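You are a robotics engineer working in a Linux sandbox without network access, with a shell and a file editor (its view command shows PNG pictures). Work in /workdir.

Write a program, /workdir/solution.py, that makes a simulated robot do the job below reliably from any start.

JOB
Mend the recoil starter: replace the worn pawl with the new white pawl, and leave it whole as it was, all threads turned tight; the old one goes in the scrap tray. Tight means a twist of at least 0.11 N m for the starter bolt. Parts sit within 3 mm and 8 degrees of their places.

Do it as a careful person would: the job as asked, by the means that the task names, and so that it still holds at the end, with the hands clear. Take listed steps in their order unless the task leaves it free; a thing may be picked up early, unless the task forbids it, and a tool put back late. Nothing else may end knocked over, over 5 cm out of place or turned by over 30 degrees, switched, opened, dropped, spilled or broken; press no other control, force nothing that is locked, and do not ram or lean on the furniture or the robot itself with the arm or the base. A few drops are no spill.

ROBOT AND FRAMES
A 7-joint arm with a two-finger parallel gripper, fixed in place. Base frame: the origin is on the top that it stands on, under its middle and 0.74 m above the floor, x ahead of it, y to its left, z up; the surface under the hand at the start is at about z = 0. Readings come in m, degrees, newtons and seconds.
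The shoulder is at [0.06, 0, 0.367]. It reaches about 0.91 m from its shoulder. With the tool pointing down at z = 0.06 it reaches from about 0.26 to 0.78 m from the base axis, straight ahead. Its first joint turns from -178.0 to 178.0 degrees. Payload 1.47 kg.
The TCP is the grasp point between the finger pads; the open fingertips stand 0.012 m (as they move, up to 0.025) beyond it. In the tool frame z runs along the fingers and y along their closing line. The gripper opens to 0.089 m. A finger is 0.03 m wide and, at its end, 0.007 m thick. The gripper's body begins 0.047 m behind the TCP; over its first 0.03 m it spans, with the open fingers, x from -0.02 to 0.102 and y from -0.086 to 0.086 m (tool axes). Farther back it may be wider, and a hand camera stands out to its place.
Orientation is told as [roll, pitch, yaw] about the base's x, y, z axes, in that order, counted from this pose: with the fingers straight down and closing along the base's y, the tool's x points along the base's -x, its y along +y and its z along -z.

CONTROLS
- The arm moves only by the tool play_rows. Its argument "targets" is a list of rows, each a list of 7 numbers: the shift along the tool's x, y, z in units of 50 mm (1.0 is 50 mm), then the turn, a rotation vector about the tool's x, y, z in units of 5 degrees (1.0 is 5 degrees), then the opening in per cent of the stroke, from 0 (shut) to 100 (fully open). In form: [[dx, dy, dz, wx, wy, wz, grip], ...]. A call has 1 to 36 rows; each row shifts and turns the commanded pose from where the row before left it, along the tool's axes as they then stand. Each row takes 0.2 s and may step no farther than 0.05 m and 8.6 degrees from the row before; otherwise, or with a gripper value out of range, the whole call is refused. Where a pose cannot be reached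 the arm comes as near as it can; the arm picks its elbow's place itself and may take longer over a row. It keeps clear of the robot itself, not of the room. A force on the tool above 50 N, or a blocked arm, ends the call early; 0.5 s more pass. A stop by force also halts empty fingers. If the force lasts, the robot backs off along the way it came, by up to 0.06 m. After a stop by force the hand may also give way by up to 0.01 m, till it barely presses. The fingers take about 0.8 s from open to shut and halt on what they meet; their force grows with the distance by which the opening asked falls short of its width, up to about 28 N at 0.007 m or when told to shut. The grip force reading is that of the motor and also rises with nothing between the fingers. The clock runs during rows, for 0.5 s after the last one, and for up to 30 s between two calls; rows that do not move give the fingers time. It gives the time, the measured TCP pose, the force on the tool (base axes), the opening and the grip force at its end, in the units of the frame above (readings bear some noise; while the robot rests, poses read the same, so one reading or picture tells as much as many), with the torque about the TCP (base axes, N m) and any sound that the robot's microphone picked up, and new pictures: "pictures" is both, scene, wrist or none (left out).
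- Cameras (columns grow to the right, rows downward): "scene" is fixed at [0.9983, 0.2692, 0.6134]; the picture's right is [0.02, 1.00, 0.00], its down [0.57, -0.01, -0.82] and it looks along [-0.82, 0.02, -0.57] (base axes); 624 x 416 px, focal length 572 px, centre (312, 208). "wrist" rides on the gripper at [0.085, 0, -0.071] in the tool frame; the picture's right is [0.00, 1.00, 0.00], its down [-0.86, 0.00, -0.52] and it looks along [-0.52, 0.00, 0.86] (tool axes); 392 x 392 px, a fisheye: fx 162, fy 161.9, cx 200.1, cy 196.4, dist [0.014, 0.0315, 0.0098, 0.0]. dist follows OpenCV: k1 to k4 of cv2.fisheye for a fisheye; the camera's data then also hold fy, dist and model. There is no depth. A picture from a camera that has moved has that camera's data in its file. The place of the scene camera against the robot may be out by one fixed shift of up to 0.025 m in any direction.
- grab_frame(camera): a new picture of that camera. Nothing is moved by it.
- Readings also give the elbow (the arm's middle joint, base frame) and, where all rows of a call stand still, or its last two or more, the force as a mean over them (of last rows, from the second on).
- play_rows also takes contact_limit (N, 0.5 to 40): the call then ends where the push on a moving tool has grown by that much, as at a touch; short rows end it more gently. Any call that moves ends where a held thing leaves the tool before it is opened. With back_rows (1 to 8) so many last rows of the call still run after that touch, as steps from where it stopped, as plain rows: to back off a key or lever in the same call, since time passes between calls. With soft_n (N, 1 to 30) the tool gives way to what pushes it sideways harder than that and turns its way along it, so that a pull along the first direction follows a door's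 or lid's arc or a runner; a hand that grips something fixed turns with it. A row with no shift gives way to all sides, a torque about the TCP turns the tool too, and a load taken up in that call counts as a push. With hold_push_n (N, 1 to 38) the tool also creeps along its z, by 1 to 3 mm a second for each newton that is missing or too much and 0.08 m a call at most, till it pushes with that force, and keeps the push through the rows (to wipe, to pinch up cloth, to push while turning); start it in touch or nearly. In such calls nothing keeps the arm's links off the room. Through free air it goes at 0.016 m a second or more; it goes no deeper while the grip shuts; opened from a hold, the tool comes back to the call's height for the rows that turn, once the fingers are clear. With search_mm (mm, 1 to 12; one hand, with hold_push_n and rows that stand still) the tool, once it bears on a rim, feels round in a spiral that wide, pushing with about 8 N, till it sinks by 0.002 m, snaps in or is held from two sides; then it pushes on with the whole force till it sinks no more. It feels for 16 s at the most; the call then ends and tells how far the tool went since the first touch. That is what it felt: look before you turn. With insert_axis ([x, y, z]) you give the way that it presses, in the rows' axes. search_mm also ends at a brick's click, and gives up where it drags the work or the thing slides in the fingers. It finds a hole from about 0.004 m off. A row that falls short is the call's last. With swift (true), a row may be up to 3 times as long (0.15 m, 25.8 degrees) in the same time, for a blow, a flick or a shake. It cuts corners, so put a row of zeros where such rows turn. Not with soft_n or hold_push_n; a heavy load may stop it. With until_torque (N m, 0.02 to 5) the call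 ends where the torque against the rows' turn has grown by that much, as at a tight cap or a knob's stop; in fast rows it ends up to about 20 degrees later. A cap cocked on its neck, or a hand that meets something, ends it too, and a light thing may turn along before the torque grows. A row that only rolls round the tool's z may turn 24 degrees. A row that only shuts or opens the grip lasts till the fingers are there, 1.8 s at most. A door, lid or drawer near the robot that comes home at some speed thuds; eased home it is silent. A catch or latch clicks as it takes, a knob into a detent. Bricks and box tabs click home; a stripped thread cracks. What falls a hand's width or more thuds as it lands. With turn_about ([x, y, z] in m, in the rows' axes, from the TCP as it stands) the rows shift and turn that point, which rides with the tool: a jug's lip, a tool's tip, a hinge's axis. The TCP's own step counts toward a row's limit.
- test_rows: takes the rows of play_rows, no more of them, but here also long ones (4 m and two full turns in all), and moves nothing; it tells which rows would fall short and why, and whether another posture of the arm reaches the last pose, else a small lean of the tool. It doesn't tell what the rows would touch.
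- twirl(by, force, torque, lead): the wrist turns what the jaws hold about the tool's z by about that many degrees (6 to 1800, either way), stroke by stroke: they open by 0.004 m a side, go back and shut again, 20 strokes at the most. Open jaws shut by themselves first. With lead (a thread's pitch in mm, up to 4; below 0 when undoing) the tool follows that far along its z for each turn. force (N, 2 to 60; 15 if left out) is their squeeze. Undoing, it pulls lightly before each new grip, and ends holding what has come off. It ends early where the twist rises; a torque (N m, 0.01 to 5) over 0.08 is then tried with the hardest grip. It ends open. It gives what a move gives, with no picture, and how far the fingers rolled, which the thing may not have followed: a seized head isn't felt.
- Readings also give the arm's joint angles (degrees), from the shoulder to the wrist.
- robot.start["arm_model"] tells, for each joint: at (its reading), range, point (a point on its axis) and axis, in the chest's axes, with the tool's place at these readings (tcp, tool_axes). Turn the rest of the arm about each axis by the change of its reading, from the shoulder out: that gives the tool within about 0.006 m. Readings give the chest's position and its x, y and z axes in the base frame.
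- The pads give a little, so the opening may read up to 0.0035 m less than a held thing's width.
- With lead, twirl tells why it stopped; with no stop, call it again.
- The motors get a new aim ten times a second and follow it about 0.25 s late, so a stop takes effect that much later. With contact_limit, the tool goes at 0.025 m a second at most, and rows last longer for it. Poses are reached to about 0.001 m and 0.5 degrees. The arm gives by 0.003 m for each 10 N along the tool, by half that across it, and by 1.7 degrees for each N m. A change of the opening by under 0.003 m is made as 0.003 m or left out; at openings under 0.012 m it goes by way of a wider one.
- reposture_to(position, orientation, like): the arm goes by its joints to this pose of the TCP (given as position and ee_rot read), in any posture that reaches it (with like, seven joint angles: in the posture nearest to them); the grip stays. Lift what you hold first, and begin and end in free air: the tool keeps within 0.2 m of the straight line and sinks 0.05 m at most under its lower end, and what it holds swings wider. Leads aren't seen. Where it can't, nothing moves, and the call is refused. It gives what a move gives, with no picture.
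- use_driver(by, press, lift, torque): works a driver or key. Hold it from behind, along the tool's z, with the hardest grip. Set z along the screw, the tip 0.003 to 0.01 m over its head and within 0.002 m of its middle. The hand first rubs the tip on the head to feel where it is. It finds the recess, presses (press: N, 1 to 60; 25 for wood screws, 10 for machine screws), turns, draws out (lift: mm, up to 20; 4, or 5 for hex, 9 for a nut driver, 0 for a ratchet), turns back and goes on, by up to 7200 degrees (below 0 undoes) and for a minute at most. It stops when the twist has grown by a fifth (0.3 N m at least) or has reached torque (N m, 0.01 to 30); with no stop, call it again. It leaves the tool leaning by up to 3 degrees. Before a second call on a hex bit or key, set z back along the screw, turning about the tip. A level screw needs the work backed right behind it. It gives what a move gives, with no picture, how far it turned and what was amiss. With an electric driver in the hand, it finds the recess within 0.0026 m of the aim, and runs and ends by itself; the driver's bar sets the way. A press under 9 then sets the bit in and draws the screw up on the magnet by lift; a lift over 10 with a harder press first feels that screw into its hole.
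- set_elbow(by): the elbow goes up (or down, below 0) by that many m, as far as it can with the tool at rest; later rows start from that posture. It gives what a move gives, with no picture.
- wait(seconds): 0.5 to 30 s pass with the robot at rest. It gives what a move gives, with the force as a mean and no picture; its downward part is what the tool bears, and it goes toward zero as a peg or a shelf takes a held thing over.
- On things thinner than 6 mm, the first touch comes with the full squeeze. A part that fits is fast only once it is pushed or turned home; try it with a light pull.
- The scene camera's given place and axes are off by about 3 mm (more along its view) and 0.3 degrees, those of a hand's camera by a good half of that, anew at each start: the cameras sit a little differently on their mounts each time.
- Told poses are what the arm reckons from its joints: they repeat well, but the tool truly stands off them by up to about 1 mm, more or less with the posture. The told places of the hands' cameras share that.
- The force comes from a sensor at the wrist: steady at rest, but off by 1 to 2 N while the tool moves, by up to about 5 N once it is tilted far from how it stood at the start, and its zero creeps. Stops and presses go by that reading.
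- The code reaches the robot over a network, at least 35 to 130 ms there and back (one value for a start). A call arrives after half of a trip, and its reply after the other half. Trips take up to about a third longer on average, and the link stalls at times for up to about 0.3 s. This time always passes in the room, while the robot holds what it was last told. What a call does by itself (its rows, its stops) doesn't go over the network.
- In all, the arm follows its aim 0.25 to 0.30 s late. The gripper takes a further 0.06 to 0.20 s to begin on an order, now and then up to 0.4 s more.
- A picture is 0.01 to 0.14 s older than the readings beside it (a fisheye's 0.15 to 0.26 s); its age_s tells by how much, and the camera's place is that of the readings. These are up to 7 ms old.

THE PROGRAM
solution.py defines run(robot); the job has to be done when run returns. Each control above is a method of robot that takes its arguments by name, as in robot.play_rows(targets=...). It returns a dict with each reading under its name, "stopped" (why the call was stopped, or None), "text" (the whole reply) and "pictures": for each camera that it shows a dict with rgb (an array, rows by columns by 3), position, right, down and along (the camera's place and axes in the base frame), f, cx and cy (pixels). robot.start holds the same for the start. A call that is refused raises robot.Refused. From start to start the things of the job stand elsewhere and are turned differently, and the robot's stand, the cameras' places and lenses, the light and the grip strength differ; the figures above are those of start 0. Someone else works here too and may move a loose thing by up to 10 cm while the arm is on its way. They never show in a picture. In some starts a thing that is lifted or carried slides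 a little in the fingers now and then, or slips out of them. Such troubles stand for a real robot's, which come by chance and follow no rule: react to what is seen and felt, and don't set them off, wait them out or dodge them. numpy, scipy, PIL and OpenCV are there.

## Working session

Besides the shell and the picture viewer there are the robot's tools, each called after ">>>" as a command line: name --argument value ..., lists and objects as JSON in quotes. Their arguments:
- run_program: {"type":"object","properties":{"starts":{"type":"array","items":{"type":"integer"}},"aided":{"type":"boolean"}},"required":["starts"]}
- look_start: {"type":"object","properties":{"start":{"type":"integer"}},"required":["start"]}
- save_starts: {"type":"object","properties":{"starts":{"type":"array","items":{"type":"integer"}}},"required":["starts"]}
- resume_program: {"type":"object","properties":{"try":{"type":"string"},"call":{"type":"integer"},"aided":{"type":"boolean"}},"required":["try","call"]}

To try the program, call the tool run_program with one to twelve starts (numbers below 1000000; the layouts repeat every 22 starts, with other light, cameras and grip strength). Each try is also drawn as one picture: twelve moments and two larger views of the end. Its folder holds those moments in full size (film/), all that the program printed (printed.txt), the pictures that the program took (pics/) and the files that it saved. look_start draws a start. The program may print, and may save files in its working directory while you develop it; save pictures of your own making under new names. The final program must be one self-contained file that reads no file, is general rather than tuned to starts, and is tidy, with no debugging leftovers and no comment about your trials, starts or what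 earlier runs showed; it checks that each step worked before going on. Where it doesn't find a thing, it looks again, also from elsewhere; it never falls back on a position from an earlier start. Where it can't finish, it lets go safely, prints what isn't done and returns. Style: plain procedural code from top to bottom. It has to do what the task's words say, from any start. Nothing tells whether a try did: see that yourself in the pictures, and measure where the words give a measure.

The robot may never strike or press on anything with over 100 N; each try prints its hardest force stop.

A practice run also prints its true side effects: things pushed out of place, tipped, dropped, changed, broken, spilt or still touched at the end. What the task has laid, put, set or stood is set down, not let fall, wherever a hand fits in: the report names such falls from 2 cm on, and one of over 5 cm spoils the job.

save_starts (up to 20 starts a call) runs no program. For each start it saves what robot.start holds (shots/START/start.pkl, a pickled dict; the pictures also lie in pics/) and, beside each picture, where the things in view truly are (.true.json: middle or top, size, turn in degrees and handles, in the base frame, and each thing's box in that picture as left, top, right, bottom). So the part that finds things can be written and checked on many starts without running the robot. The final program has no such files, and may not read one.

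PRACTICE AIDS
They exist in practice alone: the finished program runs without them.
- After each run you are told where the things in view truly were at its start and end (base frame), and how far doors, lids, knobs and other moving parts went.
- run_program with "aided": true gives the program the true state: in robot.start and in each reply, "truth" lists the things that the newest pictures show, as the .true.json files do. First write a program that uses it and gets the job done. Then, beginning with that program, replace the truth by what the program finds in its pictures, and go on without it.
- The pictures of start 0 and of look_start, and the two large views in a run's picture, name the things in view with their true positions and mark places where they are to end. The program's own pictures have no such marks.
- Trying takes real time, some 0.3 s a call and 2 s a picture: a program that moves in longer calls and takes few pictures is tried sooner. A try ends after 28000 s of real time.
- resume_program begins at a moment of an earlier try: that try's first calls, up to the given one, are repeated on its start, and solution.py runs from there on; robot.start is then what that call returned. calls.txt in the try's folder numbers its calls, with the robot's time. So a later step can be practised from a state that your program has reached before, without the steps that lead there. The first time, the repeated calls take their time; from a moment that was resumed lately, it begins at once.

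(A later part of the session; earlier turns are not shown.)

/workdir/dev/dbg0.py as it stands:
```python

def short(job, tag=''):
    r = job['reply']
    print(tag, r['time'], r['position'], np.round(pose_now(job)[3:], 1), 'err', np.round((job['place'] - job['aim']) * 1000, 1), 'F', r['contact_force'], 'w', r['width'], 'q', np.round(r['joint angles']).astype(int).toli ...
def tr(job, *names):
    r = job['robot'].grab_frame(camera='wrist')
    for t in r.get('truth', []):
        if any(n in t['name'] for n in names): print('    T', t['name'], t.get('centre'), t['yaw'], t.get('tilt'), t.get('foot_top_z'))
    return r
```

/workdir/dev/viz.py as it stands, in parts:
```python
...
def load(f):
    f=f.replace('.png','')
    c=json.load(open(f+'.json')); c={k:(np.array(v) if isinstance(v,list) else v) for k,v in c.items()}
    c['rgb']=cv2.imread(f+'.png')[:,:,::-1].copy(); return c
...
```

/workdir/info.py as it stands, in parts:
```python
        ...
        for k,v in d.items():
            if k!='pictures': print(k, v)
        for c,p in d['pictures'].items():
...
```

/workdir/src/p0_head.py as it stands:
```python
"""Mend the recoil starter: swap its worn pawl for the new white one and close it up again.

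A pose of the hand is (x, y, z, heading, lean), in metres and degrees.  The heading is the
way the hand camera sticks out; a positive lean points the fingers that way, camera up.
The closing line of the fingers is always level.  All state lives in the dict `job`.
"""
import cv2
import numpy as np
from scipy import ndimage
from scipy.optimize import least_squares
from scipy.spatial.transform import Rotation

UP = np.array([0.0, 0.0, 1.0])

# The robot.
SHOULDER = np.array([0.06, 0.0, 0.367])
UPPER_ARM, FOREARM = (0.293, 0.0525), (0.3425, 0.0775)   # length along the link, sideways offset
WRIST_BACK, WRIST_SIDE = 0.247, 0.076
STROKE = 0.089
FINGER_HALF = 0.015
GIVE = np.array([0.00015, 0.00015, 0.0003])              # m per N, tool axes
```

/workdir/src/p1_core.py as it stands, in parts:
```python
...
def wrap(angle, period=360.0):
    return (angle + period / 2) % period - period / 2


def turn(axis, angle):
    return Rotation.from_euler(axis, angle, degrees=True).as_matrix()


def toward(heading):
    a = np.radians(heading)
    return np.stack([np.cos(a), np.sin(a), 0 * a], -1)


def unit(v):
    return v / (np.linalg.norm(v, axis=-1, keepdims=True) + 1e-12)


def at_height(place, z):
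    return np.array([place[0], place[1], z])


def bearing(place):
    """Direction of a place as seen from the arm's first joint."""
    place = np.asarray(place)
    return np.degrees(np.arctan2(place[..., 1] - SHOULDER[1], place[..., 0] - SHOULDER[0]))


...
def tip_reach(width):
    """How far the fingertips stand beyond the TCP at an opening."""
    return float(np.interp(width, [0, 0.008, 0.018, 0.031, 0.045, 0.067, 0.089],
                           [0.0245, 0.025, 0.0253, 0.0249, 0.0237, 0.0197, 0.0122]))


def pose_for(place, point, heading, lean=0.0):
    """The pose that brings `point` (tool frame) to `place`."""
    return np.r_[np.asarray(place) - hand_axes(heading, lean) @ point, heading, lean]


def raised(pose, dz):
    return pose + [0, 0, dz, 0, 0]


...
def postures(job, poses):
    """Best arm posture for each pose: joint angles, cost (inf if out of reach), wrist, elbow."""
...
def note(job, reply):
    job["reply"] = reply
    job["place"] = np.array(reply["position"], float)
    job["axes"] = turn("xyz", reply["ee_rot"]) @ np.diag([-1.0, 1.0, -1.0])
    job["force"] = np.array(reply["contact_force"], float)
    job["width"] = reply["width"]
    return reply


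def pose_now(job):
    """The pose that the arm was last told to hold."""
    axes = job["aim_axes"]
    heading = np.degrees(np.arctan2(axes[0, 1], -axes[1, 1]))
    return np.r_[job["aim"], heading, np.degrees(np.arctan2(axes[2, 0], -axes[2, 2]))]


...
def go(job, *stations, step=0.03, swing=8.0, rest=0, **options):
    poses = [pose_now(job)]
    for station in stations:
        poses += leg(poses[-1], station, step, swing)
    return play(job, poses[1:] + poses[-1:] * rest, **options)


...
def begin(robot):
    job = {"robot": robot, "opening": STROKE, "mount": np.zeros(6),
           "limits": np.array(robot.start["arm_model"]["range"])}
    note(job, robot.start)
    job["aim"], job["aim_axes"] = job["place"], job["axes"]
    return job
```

View /workdir/pics/a.png

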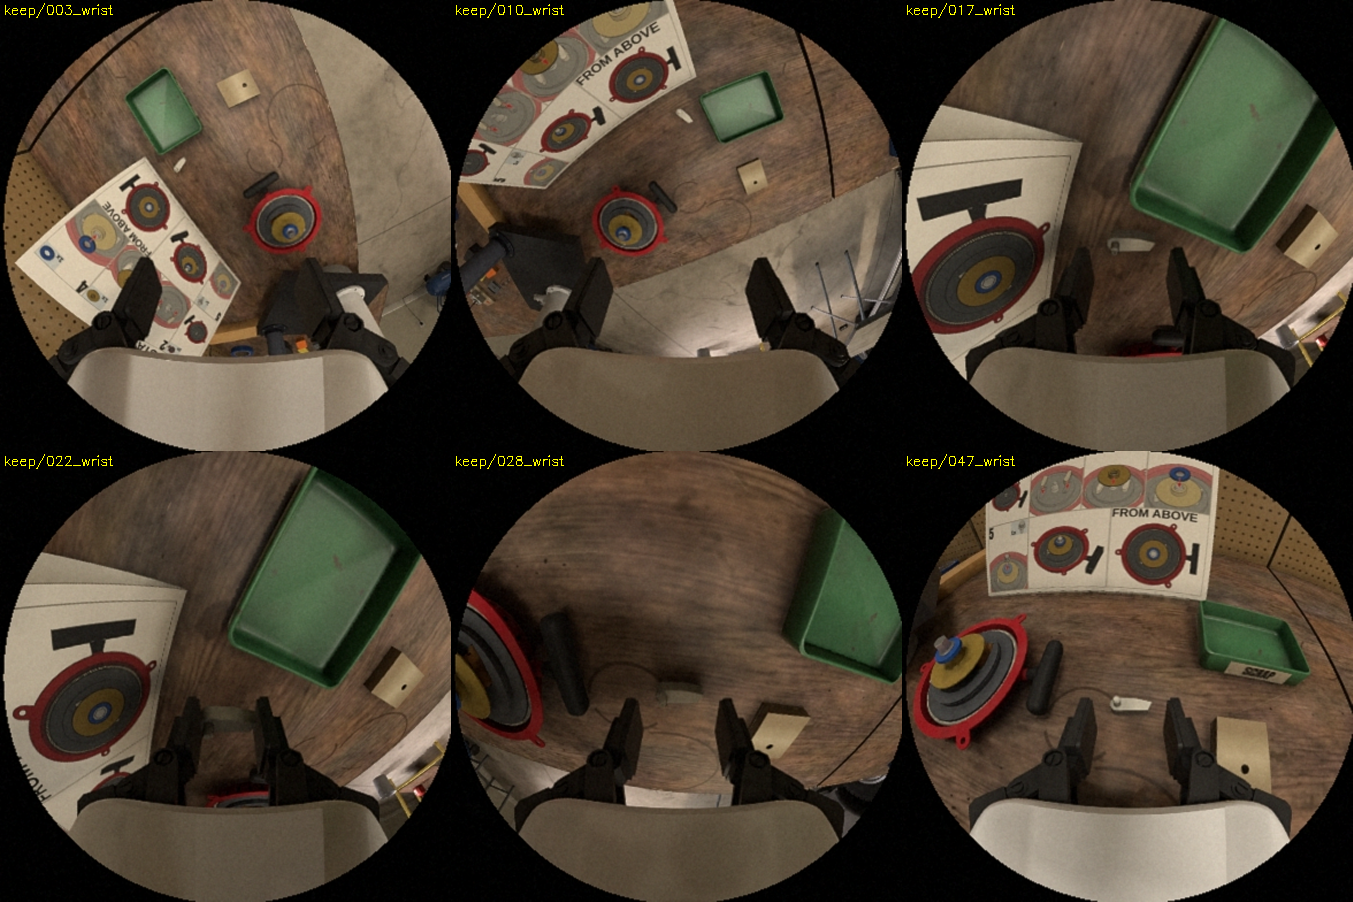

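```bash
cd /workdir
cat >> src/p0_head.py <<'E'
CAMERA = np.array([0.085, 0.0, -0.071])                  # the hand camera, tool frame

# The starter: origin on its post, x toward the pull handle.
RIM_TOP, RIM_OUTER, RIM_INNER = 0.030, 0.084, 0.0723
LUG_ANGLES, LUG_CIRCLE, LUG_RADIUS, LUG_HOLE = (60, 180, 300), 0.092, 0.008, 0.003
HANDLE_OUT = 0.112
E
cat > src/p2_vision.py <<'E'


# ---------------------------------------------------------------- pictures

def remounted(picture, mount):
    """The picture with its camera shifted and turned by `mount` (camera axes)."""
    told = np.array([picture["right"], picture["down"], picture["along"]])
    return dict(picture, eye=picture["position"] + mount[:3] @ told,
                frame=Rotation.from_rotvec(mount[3:]).as_matrix() @ told)


def project(picture, points):
    q = (np.asarray(points) - picture["eye"]) @ picture["frame"].T
    if "dist" in picture:
        off = np.hypot(q[..., 0], q[..., 1]) + 1e-12
        angle = np.arctan2(off, q[..., 2])
        scale = angle * np.polyval(np.r_[picture["dist"][::-1], 1], angle ** 2) / off
    else:
        scale = 1 / np.maximum(q[..., 2], 1e-3)
    return np.stack([picture["cx"] + picture["f"] * scale * q[..., 0],
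                     picture["cy"] + picture.get("fy", picture["f"]) * scale * q[..., 1]], -1)


def sample(picture, image, points):
    """Values of `image` where the points (rows by columns by 3) appear."""
    uv = np.clip(project(picture, points), -9, 9999).astype(np.float32)
    return cv2.remap(np.asarray(image, np.float32), uv[..., 0], uv[..., 1], cv2.INTER_LINEAR)


def clear_view(picture, place, axes, width):
    """Mask of a hand picture without the hand itself and the dark corners."""
    mask = np.zeros(picture["rgb"].shape[:2], np.uint8)
    cv2.circle(mask, (round(picture["cx"]), round(picture["cy"])), min(mask.shape) // 2 - 9, 1, -1)
    tip, half = tip_reach(width), width / 2
    blade = [(half - 0.002, tip + 0.002), (half + 0.010, tip + 0.002), (half + 0.018, tip - 0.017),
             (half + 0.018, tip - 0.05), (half - 0.002, tip - 0.05)]
    link = [(half - 0.002, tip - 0.03), (half + 0.022, tip - 0.03), (half + 0.075, -0.05), (half - 0.002, -0.07)]
    parts = [[(x, side * y, z) for y, z in outline for x in (-0.017, 0.017)]
             for outline in (blade, link) for side in (-1, 1)]
    parts.append([(0.022, y, z) for y in np.linspace(-0.1, 0.1, 9) for z in (-0.039, -0.15)])
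    for part in parts:
        corners = project(picture, place + np.array(part) @ axes.T)
        cv2.fillConvexPoly(mask, cv2.convexHull(np.round(corners).astype(np.int32)), 0)
    return mask


def hand_picture(job):
    picture = remounted(job["robot"].grab_frame(camera="wrist")["pictures"]["wrist"], job["mount"])
    picture["clear"] = clear_view(picture, job["place"], job["axes"], job["width"])
    return picture


def scene_picture(job):
    picture = remounted(job["robot"].grab_frame(camera="scene")["pictures"]["scene"], np.zeros(6))
    picture["clear"] = np.ones(picture["rgb"].shape[:2], np.uint8)
    return picture


def level_grid(middle, half, cell):
    steps = np.arange(-round(half / cell), round(half / cell) + 1) * cell
    x, y = np.meshgrid(middle[0] + steps, middle[1] + steps)
    return np.stack([x, y, np.full_like(x, middle[2])], -1)


def from_above(picture, grid):
    """The picture laid onto a level grid, and where that is really seen."""
    return sample(picture, picture["rgb"], grid), sample(picture, picture["clear"], grid) > 0.99


def is_red(rgb):
    return (rgb[..., 0] > 2.2 * rgb[..., 1]) & (rgb[..., 0] > rgb[..., 1] + 18)


def arc(middle, radius, angles, outward=1):
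    normals = toward(np.asarray(angles, float))
    return np.asarray(middle) + radius * normals, outward * normals


def find_edges(picture, image, points, normals, reach, least):
    """Where `image` falls most steeply along each level normal: pixels, pixel normals, found."""
    uv = project(picture, points)
    across = unit(project(picture, points + 1e-4 * np.cross(UP, normals)) - uv)[:, ::-1] * [1, -1]
    across *= np.sign(np.sum(across * (project(picture, points + 1e-4 * normals) - uv), 1, keepdims=True))
    steps = np.arange(-reach - 1, reach + 1.01, 0.25)
    line = (uv[:, None] + steps[:, None] * across[:, None]).transpose(2, 0, 1)[::-1]
    values = ndimage.map_coordinates(image, line, order=1)
    fall = -4 * ndimage.gaussian_filter1d(values, 3, axis=1, order=1, mode="nearest")
    best = np.argmax(fall[:, 4:-4], 1) + 4
    a, b, c = (fall[np.arange(len(best)), best + k] for k in (-1, 0, 1))
    pixels = uv + (steps[best] + 0.125 * np.clip((a - c) / (a - 2 * b + c - 1e-9), -1, 1))[:, None] * across
    seen = ndimage.map_coordinates(picture["clear"], pixels.T[::-1], order=0) > 0
    return pixels, across, seen & (b > least) & (b >= np.maximum(a, c))


def fit_outline(pictures, images, outline, guess, reaches, least, camera=None, prior=None):
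    """Fit outline(values) -> (points, normals) to edges.  Returns the values and the share that fits."""
    def misfit(values):
        points = outline(values)[0]
        parts = [np.sum((project(camera(picture, values), points) - pixels) * across, 1)[found]
                 for picture, (pixels, across, found) in zip(pictures, edges)]
        return np.concatenate(parts + [prior(values) if prior else []])

    camera = camera or (lambda picture, values: picture)
    values = np.array(guess, float)
    for reach in reaches:
        edges = [find_edges(camera(picture, values), image, *outline(values), reach, least)
                 for picture, image in zip(pictures, images)]
        count = sum(found.sum() for _, _, found in edges)
        if count < 3 * len(values):
            return values, 0.0
        result = least_squares(misfit, values, loss="cauchy", f_scale=0.2 * reach, x_scale="jac", max_nfev=30)
        values = result.x
    return values, np.sum(abs(result.fun[:count]) < 0.7) / sum(len(found) for _, _, found in edges)


# ---------------------------------------------------------------- seeing the starter

def spot_starter(picture, middle, half):
    """Rough place of the red rim, or None."""
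    grid = level_grid(at_height(middle, RIM_TOP), half + 0.12, 0.003)
    rgb, seen = from_above(picture, grid)
    red, seen = np.float32(is_red(rgb) & seen), np.float32(seen)
    radius = np.linalg.norm(level_grid(np.zeros(3), 0.12, 0.003), axis=-1)
    score = 0
    for inner, outer, weight in ((RIM_INNER, RIM_OUTER, 1), (0, 0.055, -1), (0.1, 0.12, -0.5)):
        band = np.float32((radius >= inner) & (radius <= outer))
        band /= band.sum()
        score = score + weight * cv2.filter2D(red, -1, band) / np.maximum(cv2.filter2D(seen, -1, band), 0.6)
    best = np.unravel_index(np.argmax(score), score.shape)
    return grid[best][:2] if score[best] > 0.45 else None


def starter_turn(pictures, middle):
    """Direction of the pull handle: the lugs leave three choices, and the dark one is it."""
    angles = np.arange(0.0, 360.0)
    ring = np.array([arc(at_height(middle, RIM_TOP), r, angles)[0] for r in (0.089, 0.093, 0.097)])
    views = [from_above(picture, ring) for picture in pictures]
    red = sum((is_red(rgb) & seen).mean(0) for rgb, seen in views)
    lugs = ndimage.uniform_filter1d(red, 9, mode="wrap") - ndimage.uniform_filter1d(red, 25, mode="wrap")
    choices = np.argmax(lugs.reshape(3, 120).sum(0)) + np.array(LUG_ANGLES)
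    bar = np.array([(HANDLE_OUT, y, 0.02) for y in np.linspace(-0.03, 0.03, 13)])
    bars = np.array([at_height(middle, 0) + bar @ turn("z", choice).T for choice in choices])
    views = [from_above(picture, bars) for picture in pictures]
    light = np.max([np.where(seen, rgb[..., 0], -1) for rgb, seen in views], 0)
    return float(choices[np.argmin(np.where(light < 0, 255, light).mean(1))])


def starter_outline(values):
    middle, heading = at_height(values, RIM_TOP), values[2]
    angles = np.arange(2.0, 360.0, 4.0)
    plain = (abs(wrap(angles - 60, 120)) > 9) & (abs(wrap(angles)) > 9)
    parts = [arc(middle, RIM_OUTER, heading + angles[plain]), arc(middle, RIM_INNER, heading + angles, -1)]
    for angle in heading + np.array(LUG_ANGLES):
        lug = middle + LUG_CIRCLE * toward(angle)
        parts += [arc(lug, LUG_HOLE, range(0, 360, 45), -1), arc(lug, LUG_RADIUS, angle + np.arange(-90, 91, 20))]
    return [np.vstack(column) for column in zip(*parts)]


def redness(picture):
    return picture["rgb"] @ np.array([1.0, -1.0, 0.0])


def fit_mount(pictures, starter):
    """Fit the starter's pose and the hand camera's true mounting to views from several sides."""
    spread = np.repeat([0.003, 0.005], 3)
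    values, share = fit_outline(pictures, [redness(picture) for picture in pictures], starter_outline,
                                np.r_[starter, np.zeros(6)], (7, 4, 2, 2), 5,
                                camera=lambda picture, values: remounted(picture, values[3:]),
                                prior=lambda values: 0.3 * values[3:] / spread)
    return values[:3], values[3:], share
E
cat > dev/e10.py <<'E'
import pickle
def run(robot):
    job = begin(robot); D = {}
    T = {t['name']: t for t in robot.start['truth']}
    def pic():
        r = robot.grab_frame(camera='wrist'); p = remounted(r['pictures']['wrist'], job['mount'])
        p['clear'] = clear_view(p, job['place'], job['axes'], job['width'])
        T.update({t['name']: t for t in r['truth'] if not (t['name'] == 'white pawl' and t['centre'][2] > 0.02)})
        p['T'] = dict(T); return p
    D['scene0'] = scene_picture(job)
    s = spot_starter(D['scene0'], SHOULDER, 0.75); print('spot', s, T['starter bolt']['centre'])
    if s is None: s = np.array(T['starter bolt']['centre'][:2])
    mid = (np.array(T['recoil starter']['centre']) + T['scrap']['top']) / 2
    mid = SHOULDER + toward(bearing(mid)) * np.clip(np.hypot(*(mid - SHOULDER)[:2]), 0.35, 0.55)
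    P = pose_now(job); P[2] = 0.31; go(job, P)
    D['survey'] = []
    for h in (-45, 45):
        for d in ([0, 0], [0.05, 0], [0, 0.05]):
            go(job, np.r_[mid[:2] + d, 0.31, bearing(mid) + h, 0], rest=2); D['survey'].append(pic())
    short(job, 'survey'); D['scene1'] = scene_picture(job)
    s = spot_starter(D['survey'][-1], s, 0.15)
    D['cal'] = []
    go(job, np.r_[s, 0.25, bearing(s) + 45, 0])
    for h, z in ((120, 0.15), (40, 0.10), (-40, 0.15), (-120, 0.10)):
        go(job, np.r_[s, z, bearing(s) + h, 0], rest=2); D['cal'].append(pic()); short(job, 'cal')
    st, job['mount'], share = fit_mount(D['cal'], np.r_[s, starter_turn(D['cal'], s)]); D['mount'] = job['mount']; D['starter'] = st
    print('starter', st.round(4), T['guide plate']['centre'], T['guide plate']['yaw'], (job['mount'] * 1000).round(1), round(share, 2))
    go(job, np.r_[s, 0.2, bearing(s), 0])
    for name in ('white pawl', 'pawl block'):
        D[name] = []
        for rel in (-50, 0, 50):
            c = np.array(T[name]['centre']); h = bearing(c) + rel
            if np.hypot(*(c - SHOULDER)[:2]) < 0.36: h = bearing(c) + 180 - np.sign(rel + 1) * (35 + abs(rel))
            P = pose_for(at_height(c, 0.17) + 0.03 * toward(h), CAMERA, h)
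            if not np.isfinite(postures(job, P)[1][0]): print('no reach'); continue
            go(job, raised(P, 0.07), P, rest=2); D[name].append(pic()); short(job, name)
            go(job, raised(P, 0.07))
    D['T'] = T
    pickle.dump(D, open('data.pkl', 'wb'))
E
cat src/p0_head.py src/p1_core.py src/p2_vision.py dev/dbg0.py dev/e10.py > solution.py; cat > dev/t1.py <<'E'
import pickle, json
exec(open('solution.py').read())
for s in range(20):
    d=pickle.load(open(f'shots/{s}/start.pkl','rb')); p=remounted(d['pictures']['scene'],np.zeros(6)); p['clear']=np.ones(p['rgb'].shape[:2],np.uint8)
    T={t['name']:t for t in json.load(open(f'shots/{s}/pics/000_scene.true.json'))['things']}
    r=spot_starter(p,SHOULDER,0.75); print(s, None if r is None else ((r-T['guide plate']['centre'][:2])*1000).round(), None if r is None else wrap(starter_turn([p],r)-T['guide plate']['yaw']), end='; ')
import viz
ims=[]
for n,w in (('003',.089),('017',.05),('022',.036)):
    p=remounted(viz.load(f'keep/010/{n}_wrist'),np.load('keep/cal0.npy')[3:9])
    A=np.array([[0,1,0],[-.8561,0,-.5168],[-.5168,0,.8561]]); R=np.array([p['right'],p['down'],p['along']]).T@A
    m=clear_view(p,p['position']-R@np.array([0.0861,0,-0.0703]),R,w); im=p['rgb'][:,:,::-1].copy(); im[m==0,0]=150; ims.append(im)
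cv2.imwrite('pics/a.png',np.hstack(ims))
E
python3 dev/t1.py
```

```text
0 [17.  9.] 0.0; 1 [-15. -14.] 0.0; 2 [-3.  9.] 0.0; 3 [-9. -2.] 0.0; 4 [-2.  9.] 0.0; 5 [-2. 13.] 0.0; 6 [13. 10.] 0.0; 7 [13. 18.] 0.0; 8 [11.  3.] -1.0; 9 [ -2. -15.] 0.0; 10 [  1. -11.] 0.0; 11 [ 1. 11.] 0.0; 12 [-9. -1.] 0.0; 13 [  1. -15.] 0.0; 14 [15. -3.] 0.0; 15 [  4. -22.] 0.0; 16 [-15.   3.] 0.0; 17 [ -3. -15.] 120.0; 18 [15. -2.] 0.0; 19 [-18.  10.] -119.0; 
```

View /workdir/pics/a.png

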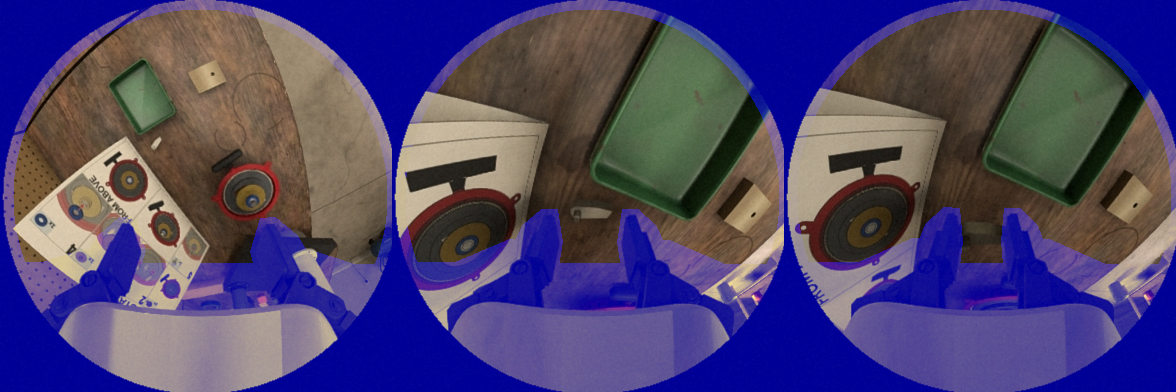

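```bash
cd /workdir && ls && cat src/p0_head.py src/p1_core.py
```

```text
dev
info.py
keep
m.py
pics
runs
shots
solution.py
src
start0
"""Mend the recoil starter: swap its worn pawl for the new white one and close it up again.

A pose of the hand is (x, y, z, heading, lean), in metres and degrees.  The heading is the
way the hand camera sticks out; a positive lean points the fingers that way, camera up.
The closing line of the fingers is always level.  All state lives in the dict `job`.
"""
import cv2
import numpy as np
from scipy import ndimage
from scipy.optimize import least_squares
from scipy.spatial.transform import Rotation

UP = np.array([0.0, 0.0, 1.0])

# The robot.
SHOULDER = np.array([0.06, 0.0, 0.367])
UPPER_ARM, FOREARM = (0.293, 0.0525), (0.3425, 0.0775)   # length along the link, sideways offset
WRIST_BACK, WRIST_SIDE = 0.247, 0.076
STROKE = 0.089
FINGER_HALF = 0.015
GIVE = np.array([0.00015, 0.00015, 0.0003])              # m per N, tool axes

CAMERA = np.array([0.085, 0.0, -0.071])                  # the hand camera, tool frame

# The starter: origin on its post, x toward the pull handle.
RIM_TOP, RIM_OUTER, RIM_INNER = 0.030, 0.084, 0.0723
LUG_ANGLES, LUG_CIRCLE, LUG_RADIUS, LUG_HOLE = (60, 180, 300), 0.092, 0.008, 0.003
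HANDLE_OUT = 0.112

class Trouble(Exception):
    """A step did not work out."""


# ---------------------------------------------------------------- geometry

def wrap(angle, period=360.0):
    return (angle + period / 2) % period - period / 2


def turn(axis, angle):
    return Rotation.from_euler(axis, angle, degrees=True).as_matrix()


def toward(heading):
    a = np.radians(heading)
    return np.stack([np.cos(a), np.sin(a), 0 * a], -1)


def unit(v):
    return v / (np.linalg.norm(v, axis=-1, keepdims=True) + 1e-12)


def at_height(place, z):
    return np.array([place[0], place[1], z])


def bearing(place):
    """Direction of a place as seen from the arm's first joint."""
    place = np.asarray(place)
    return np.degrees(np.arctan2(place[..., 1] - SHOULDER[1], place[..., 0] - SHOULDER[0]))


def hand_axes(heading, lean):
    angles = np.stack(np.broadcast_arrays(heading, -np.asarray(lean), 180.0), -1)
    return turn("ZYX", angles)


def tip_reach(width):
    """How far the fingertips stand beyond the TCP at an opening."""
    return float(np.interp(width, [0, 0.008, 0.018, 0.031, 0.045, 0.067, 0.089],
                           [0.0245, 0.025, 0.0253, 0.0249, 0.0237, 0.0197, 0.0122]))


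def pose_for(place, point, heading, lean=0.0):
    """The pose that brings `point` (tool frame) to `place`."""
    return np.r_[np.asarray(place) - hand_axes(heading, lean) @ point, heading, lean]


def raised(pose, dz):
    return pose + [0, 0, dz, 0, 0]


# ---------------------------------------------------------------- reach and clearance

def postures(job, poses):
    """Best arm posture for each pose: joint angles, cost (inf if out of reach), wrist, elbow."""
    def angle(a, b, about):
        return np.degrees(np.arctan2(np.sum(np.cross(a, b) * about, -1), np.sum(a * b, -1)))

    poses = np.atleast_2d(poses)
    axes = hand_axes(poses[:, 3], poses[:, 4])
    q7 = np.tile(np.arange(-165.0, 166.0, 7.5), 2)
    branch = np.repeat([1.0, -1.0], len(q7) // 2)[:, None]
    z = axes[:, None, :, 2]
    x6 = np.einsum("nij,kj->nki", axes, toward(-q7))
    wrist = poses[:, None, :3] - WRIST_BACK * z - WRIST_SIDE * x6
    a6 = np.cross(x6, z)
    span = np.linalg.norm(wrist - SHOULDER, axis=-1, keepdims=True)
    out = (wrist - SHOULDER) / span
    upper, fore = np.hypot(*UPPER_ARM), np.hypot(*FOREARM)
    with np.errstate(invalid="ignore", divide="ignore"):
        along = (span ** 2 + upper ** 2 - fore ** 2) / (2 * span)
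        aside = np.sqrt(upper ** 2 - along ** 2)
        slope3 = np.arctan2(aside, along) + np.arctan2(UPPER_ARM[1], UPPER_ARM[0])
        slope5 = np.arctan2(-aside, span - along) - np.arctan2(FOREARM[1], FOREARM[0])
        share = np.sum(a6 * out, -1, keepdims=True)
        rest = unit(a6 - share * out)
        c = -share / np.tan(slope5) / np.sqrt(1 - share ** 2)
        side = c * rest + branch * np.sqrt(1 - c ** 2) * np.cross(out, rest)
        a3 = np.cos(slope3) * out + np.sin(slope3) * side
        a5 = np.cos(slope5) * out + np.sin(slope5) * side
        a4 = np.cross(side, out)
        a2 = unit(np.cross(UP, a3))
        a2 *= np.sign(np.sum(a2 * a4, -1, keepdims=True))
        q = np.stack([np.degrees(np.arctan2(-a2[..., 0], a2[..., 1])), angle(UP, a3, a2), angle(a2, a4, a3),
                      np.degrees(slope3 - slope5)[..., 0], angle(a4, a6, a5), angle(a5, z, a6),
                      np.broadcast_to(q7, span.shape[:2])], -1)
        elbow = SHOULDER + along * out + aside * side
        low, high = job["limits"].T
        margin = np.minimum(q - low, high - q)
        margin[..., 3] = np.minimum(margin[..., 3], q[..., 3] - 35)
        cost = (np.sum((np.maximum(25 - margin, 0) / 20) ** 2, -1) + 3 * a4[..., 2] ** 2
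                + 0.3 * (q[..., 6] / 150) ** 2 + 0.5 * (q[..., 4] / 90) ** 2)
        good = (margin.min(-1) > 6) & (side[..., 2] > 0.4) & (wrist[..., 2] > 0.11) & (abs(q[..., 4]) < 120)
    cost = np.where(good, cost, np.inf)
    best = np.arange(len(poses)), np.argmin(cost, 1)
    return q[best], cost[best], wrist[best], elbow[best]


# ---------------------------------------------------------------- moving

def note(job, reply):
    job["reply"] = reply
    job["place"] = np.array(reply["position"], float)
    job["axes"] = turn("xyz", reply["ee_rot"]) @ np.diag([-1.0, 1.0, -1.0])
    job["force"] = np.array(reply["contact_force"], float)
    job["width"] = reply["width"]
    return reply


def pose_now(job):
    """The pose that the arm was last told to hold."""
    axes = job["aim_axes"]
    heading = np.degrees(np.arctan2(axes[0, 1], -axes[1, 1]))
    return np.r_[job["aim"], heading, np.degrees(np.arctan2(axes[2, 0], -axes[2, 2]))]


def play(job, poses, **options):
    """One row for each pose.  Returns why the arm stopped early, or None."""
    for first in range(0, len(poses), 36):
        part = np.array(poses[first:first + 36])
        places = np.vstack([job["aim"], part[:, :3]])
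        axes = np.concatenate([job["aim_axes"][None], hand_axes(part[:, 3], part[:, 4])])
        back = axes[:-1].transpose(0, 2, 1)
        shifts = np.einsum("nij,nj->ni", back, np.diff(places, axis=0))
        turns = Rotation.from_matrix(back @ axes[1:]).as_rotvec(degrees=True)
        rows = np.c_[shifts / 0.05, turns / 5, np.full(len(part), 100 * job["opening"] / STROKE)]
        before = job["force"]
        stopped = note(job, job["robot"].play_rows(targets=np.round(rows, 6).tolist(), **options))["stopped"]
        track_aim(job, places, axes, job["force"] - before, stopped)
        if stopped:
            return stopped
    return None


def track_aim(job, places, axes, push, stopped):
    """Follow the commanded pose: readings scatter around it, so they only nudge the estimate."""
    seen = job["place"] - job["axes"] @ (GIVE * (push @ job["axes"]))
    aim, aim_axes = places[-1], axes[-1]
    if stopped:
        share = np.linspace(0, 1, 100)[:, None, None]
        way = (places[:-1] + share * np.diff(places, axis=0)).reshape(-1, 3)
        aim = way[np.argmin(np.linalg.norm(way - seen, axis=1))]
    moved = np.ptp(places, axis=0).max() > 0.001
    job["aim"] = aim + (seen - aim) * np.where(abs(seen - aim) > 0.0018, 1.0, 0.15 * moved)
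    off = Rotation.from_matrix(aim_axes.T @ job["axes"]).as_rotvec(degrees=True)
    turned = abs(axes - axes[0]).max() > 0.05
    off *= np.where(abs(off) > 1.2, 1.0, 0.15 * turned)
    job["aim_axes"] = aim_axes @ Rotation.from_rotvec(off, degrees=True).as_matrix()


def leg(start, end, step, swing):
    """Poses from start to end; long legs curve around the robot, and the wrist stays in range."""
    end = np.array(end, float)
    a, b = bearing(start), bearing(end)
    end[3] = start[3] + wrap(end[3] - start[3])
    if abs(end[3] - start[3] - (b - a)) > 20:
        end[3] = start[3] + (b - a) + wrap(end[3] - b) - wrap(start[3] - a)
    near, far = (np.hypot(*(p[:2] - SHOULDER[:2])) for p in (start, end))
    length = np.linalg.norm([far - near, np.radians(b - a) * max(near, far), end[2] - start[2]])
    count = int(np.ceil(max(length / step, np.hypot(*(end - start)[3:]) / swing, 1)))
    share = np.arange(1, count + 1) / count
    poses = start + share[:, None] * (end - start)
    if length > 0.06:
        poses[:, :2] = SHOULDER[:2] + (near + share * (far - near))[:, None] * toward(a + share * (b - a))[:, :2]
    return list(poses)


def go(job, *stations, step=0.03, swing=8.0, rest=0, **options):
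    poses = [pose_now(job)]
    for station in stations:
        poses += leg(poses[-1], station, step, swing)
    return play(job, poses[1:] + poses[-1:] * rest, **options)


def feel_down(job, depth, limit=3.0, step=0.002):
    """Sink by up to `depth`.  True if something was met."""
    return bool(go(job, raised(pose_now(job), -depth), step=step, contact_limit=limit))


def set_opening(job, width):
    job["opening"] = min(width, STROKE)
    note(job, job["robot"].play_rows(targets=[[0, 0, 0, 0, 0, 0, 100 * job["opening"] / STROKE]]))


def settle_posture(job, pose):
    """Go to a pose in free air by the joints, with the elbow where the plan has it."""
    axes = hand_axes(pose[3], pose[4])
    angles = Rotation.from_matrix(axes @ np.diag([-1.0, 1.0, -1.0])).as_euler("xyz", degrees=True)
    joints = postures(job, pose)[0][0]
    note(job, job["robot"].reposture_to(position=pose[:3].tolist(), orientation=angles.tolist(), like=joints.tolist()))
    job["aim"], job["aim_axes"] = pose[:3].copy(), axes


def begin(robot):
    job = {"robot": robot, "opening": STROKE, "mount": np.zeros(6),
           "limits": np.array(robot.start["arm_model"]["range"])}
    note(job, robot.start)
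    job["aim"], job["aim_axes"] = job["place"], job["axes"]
    return job
```

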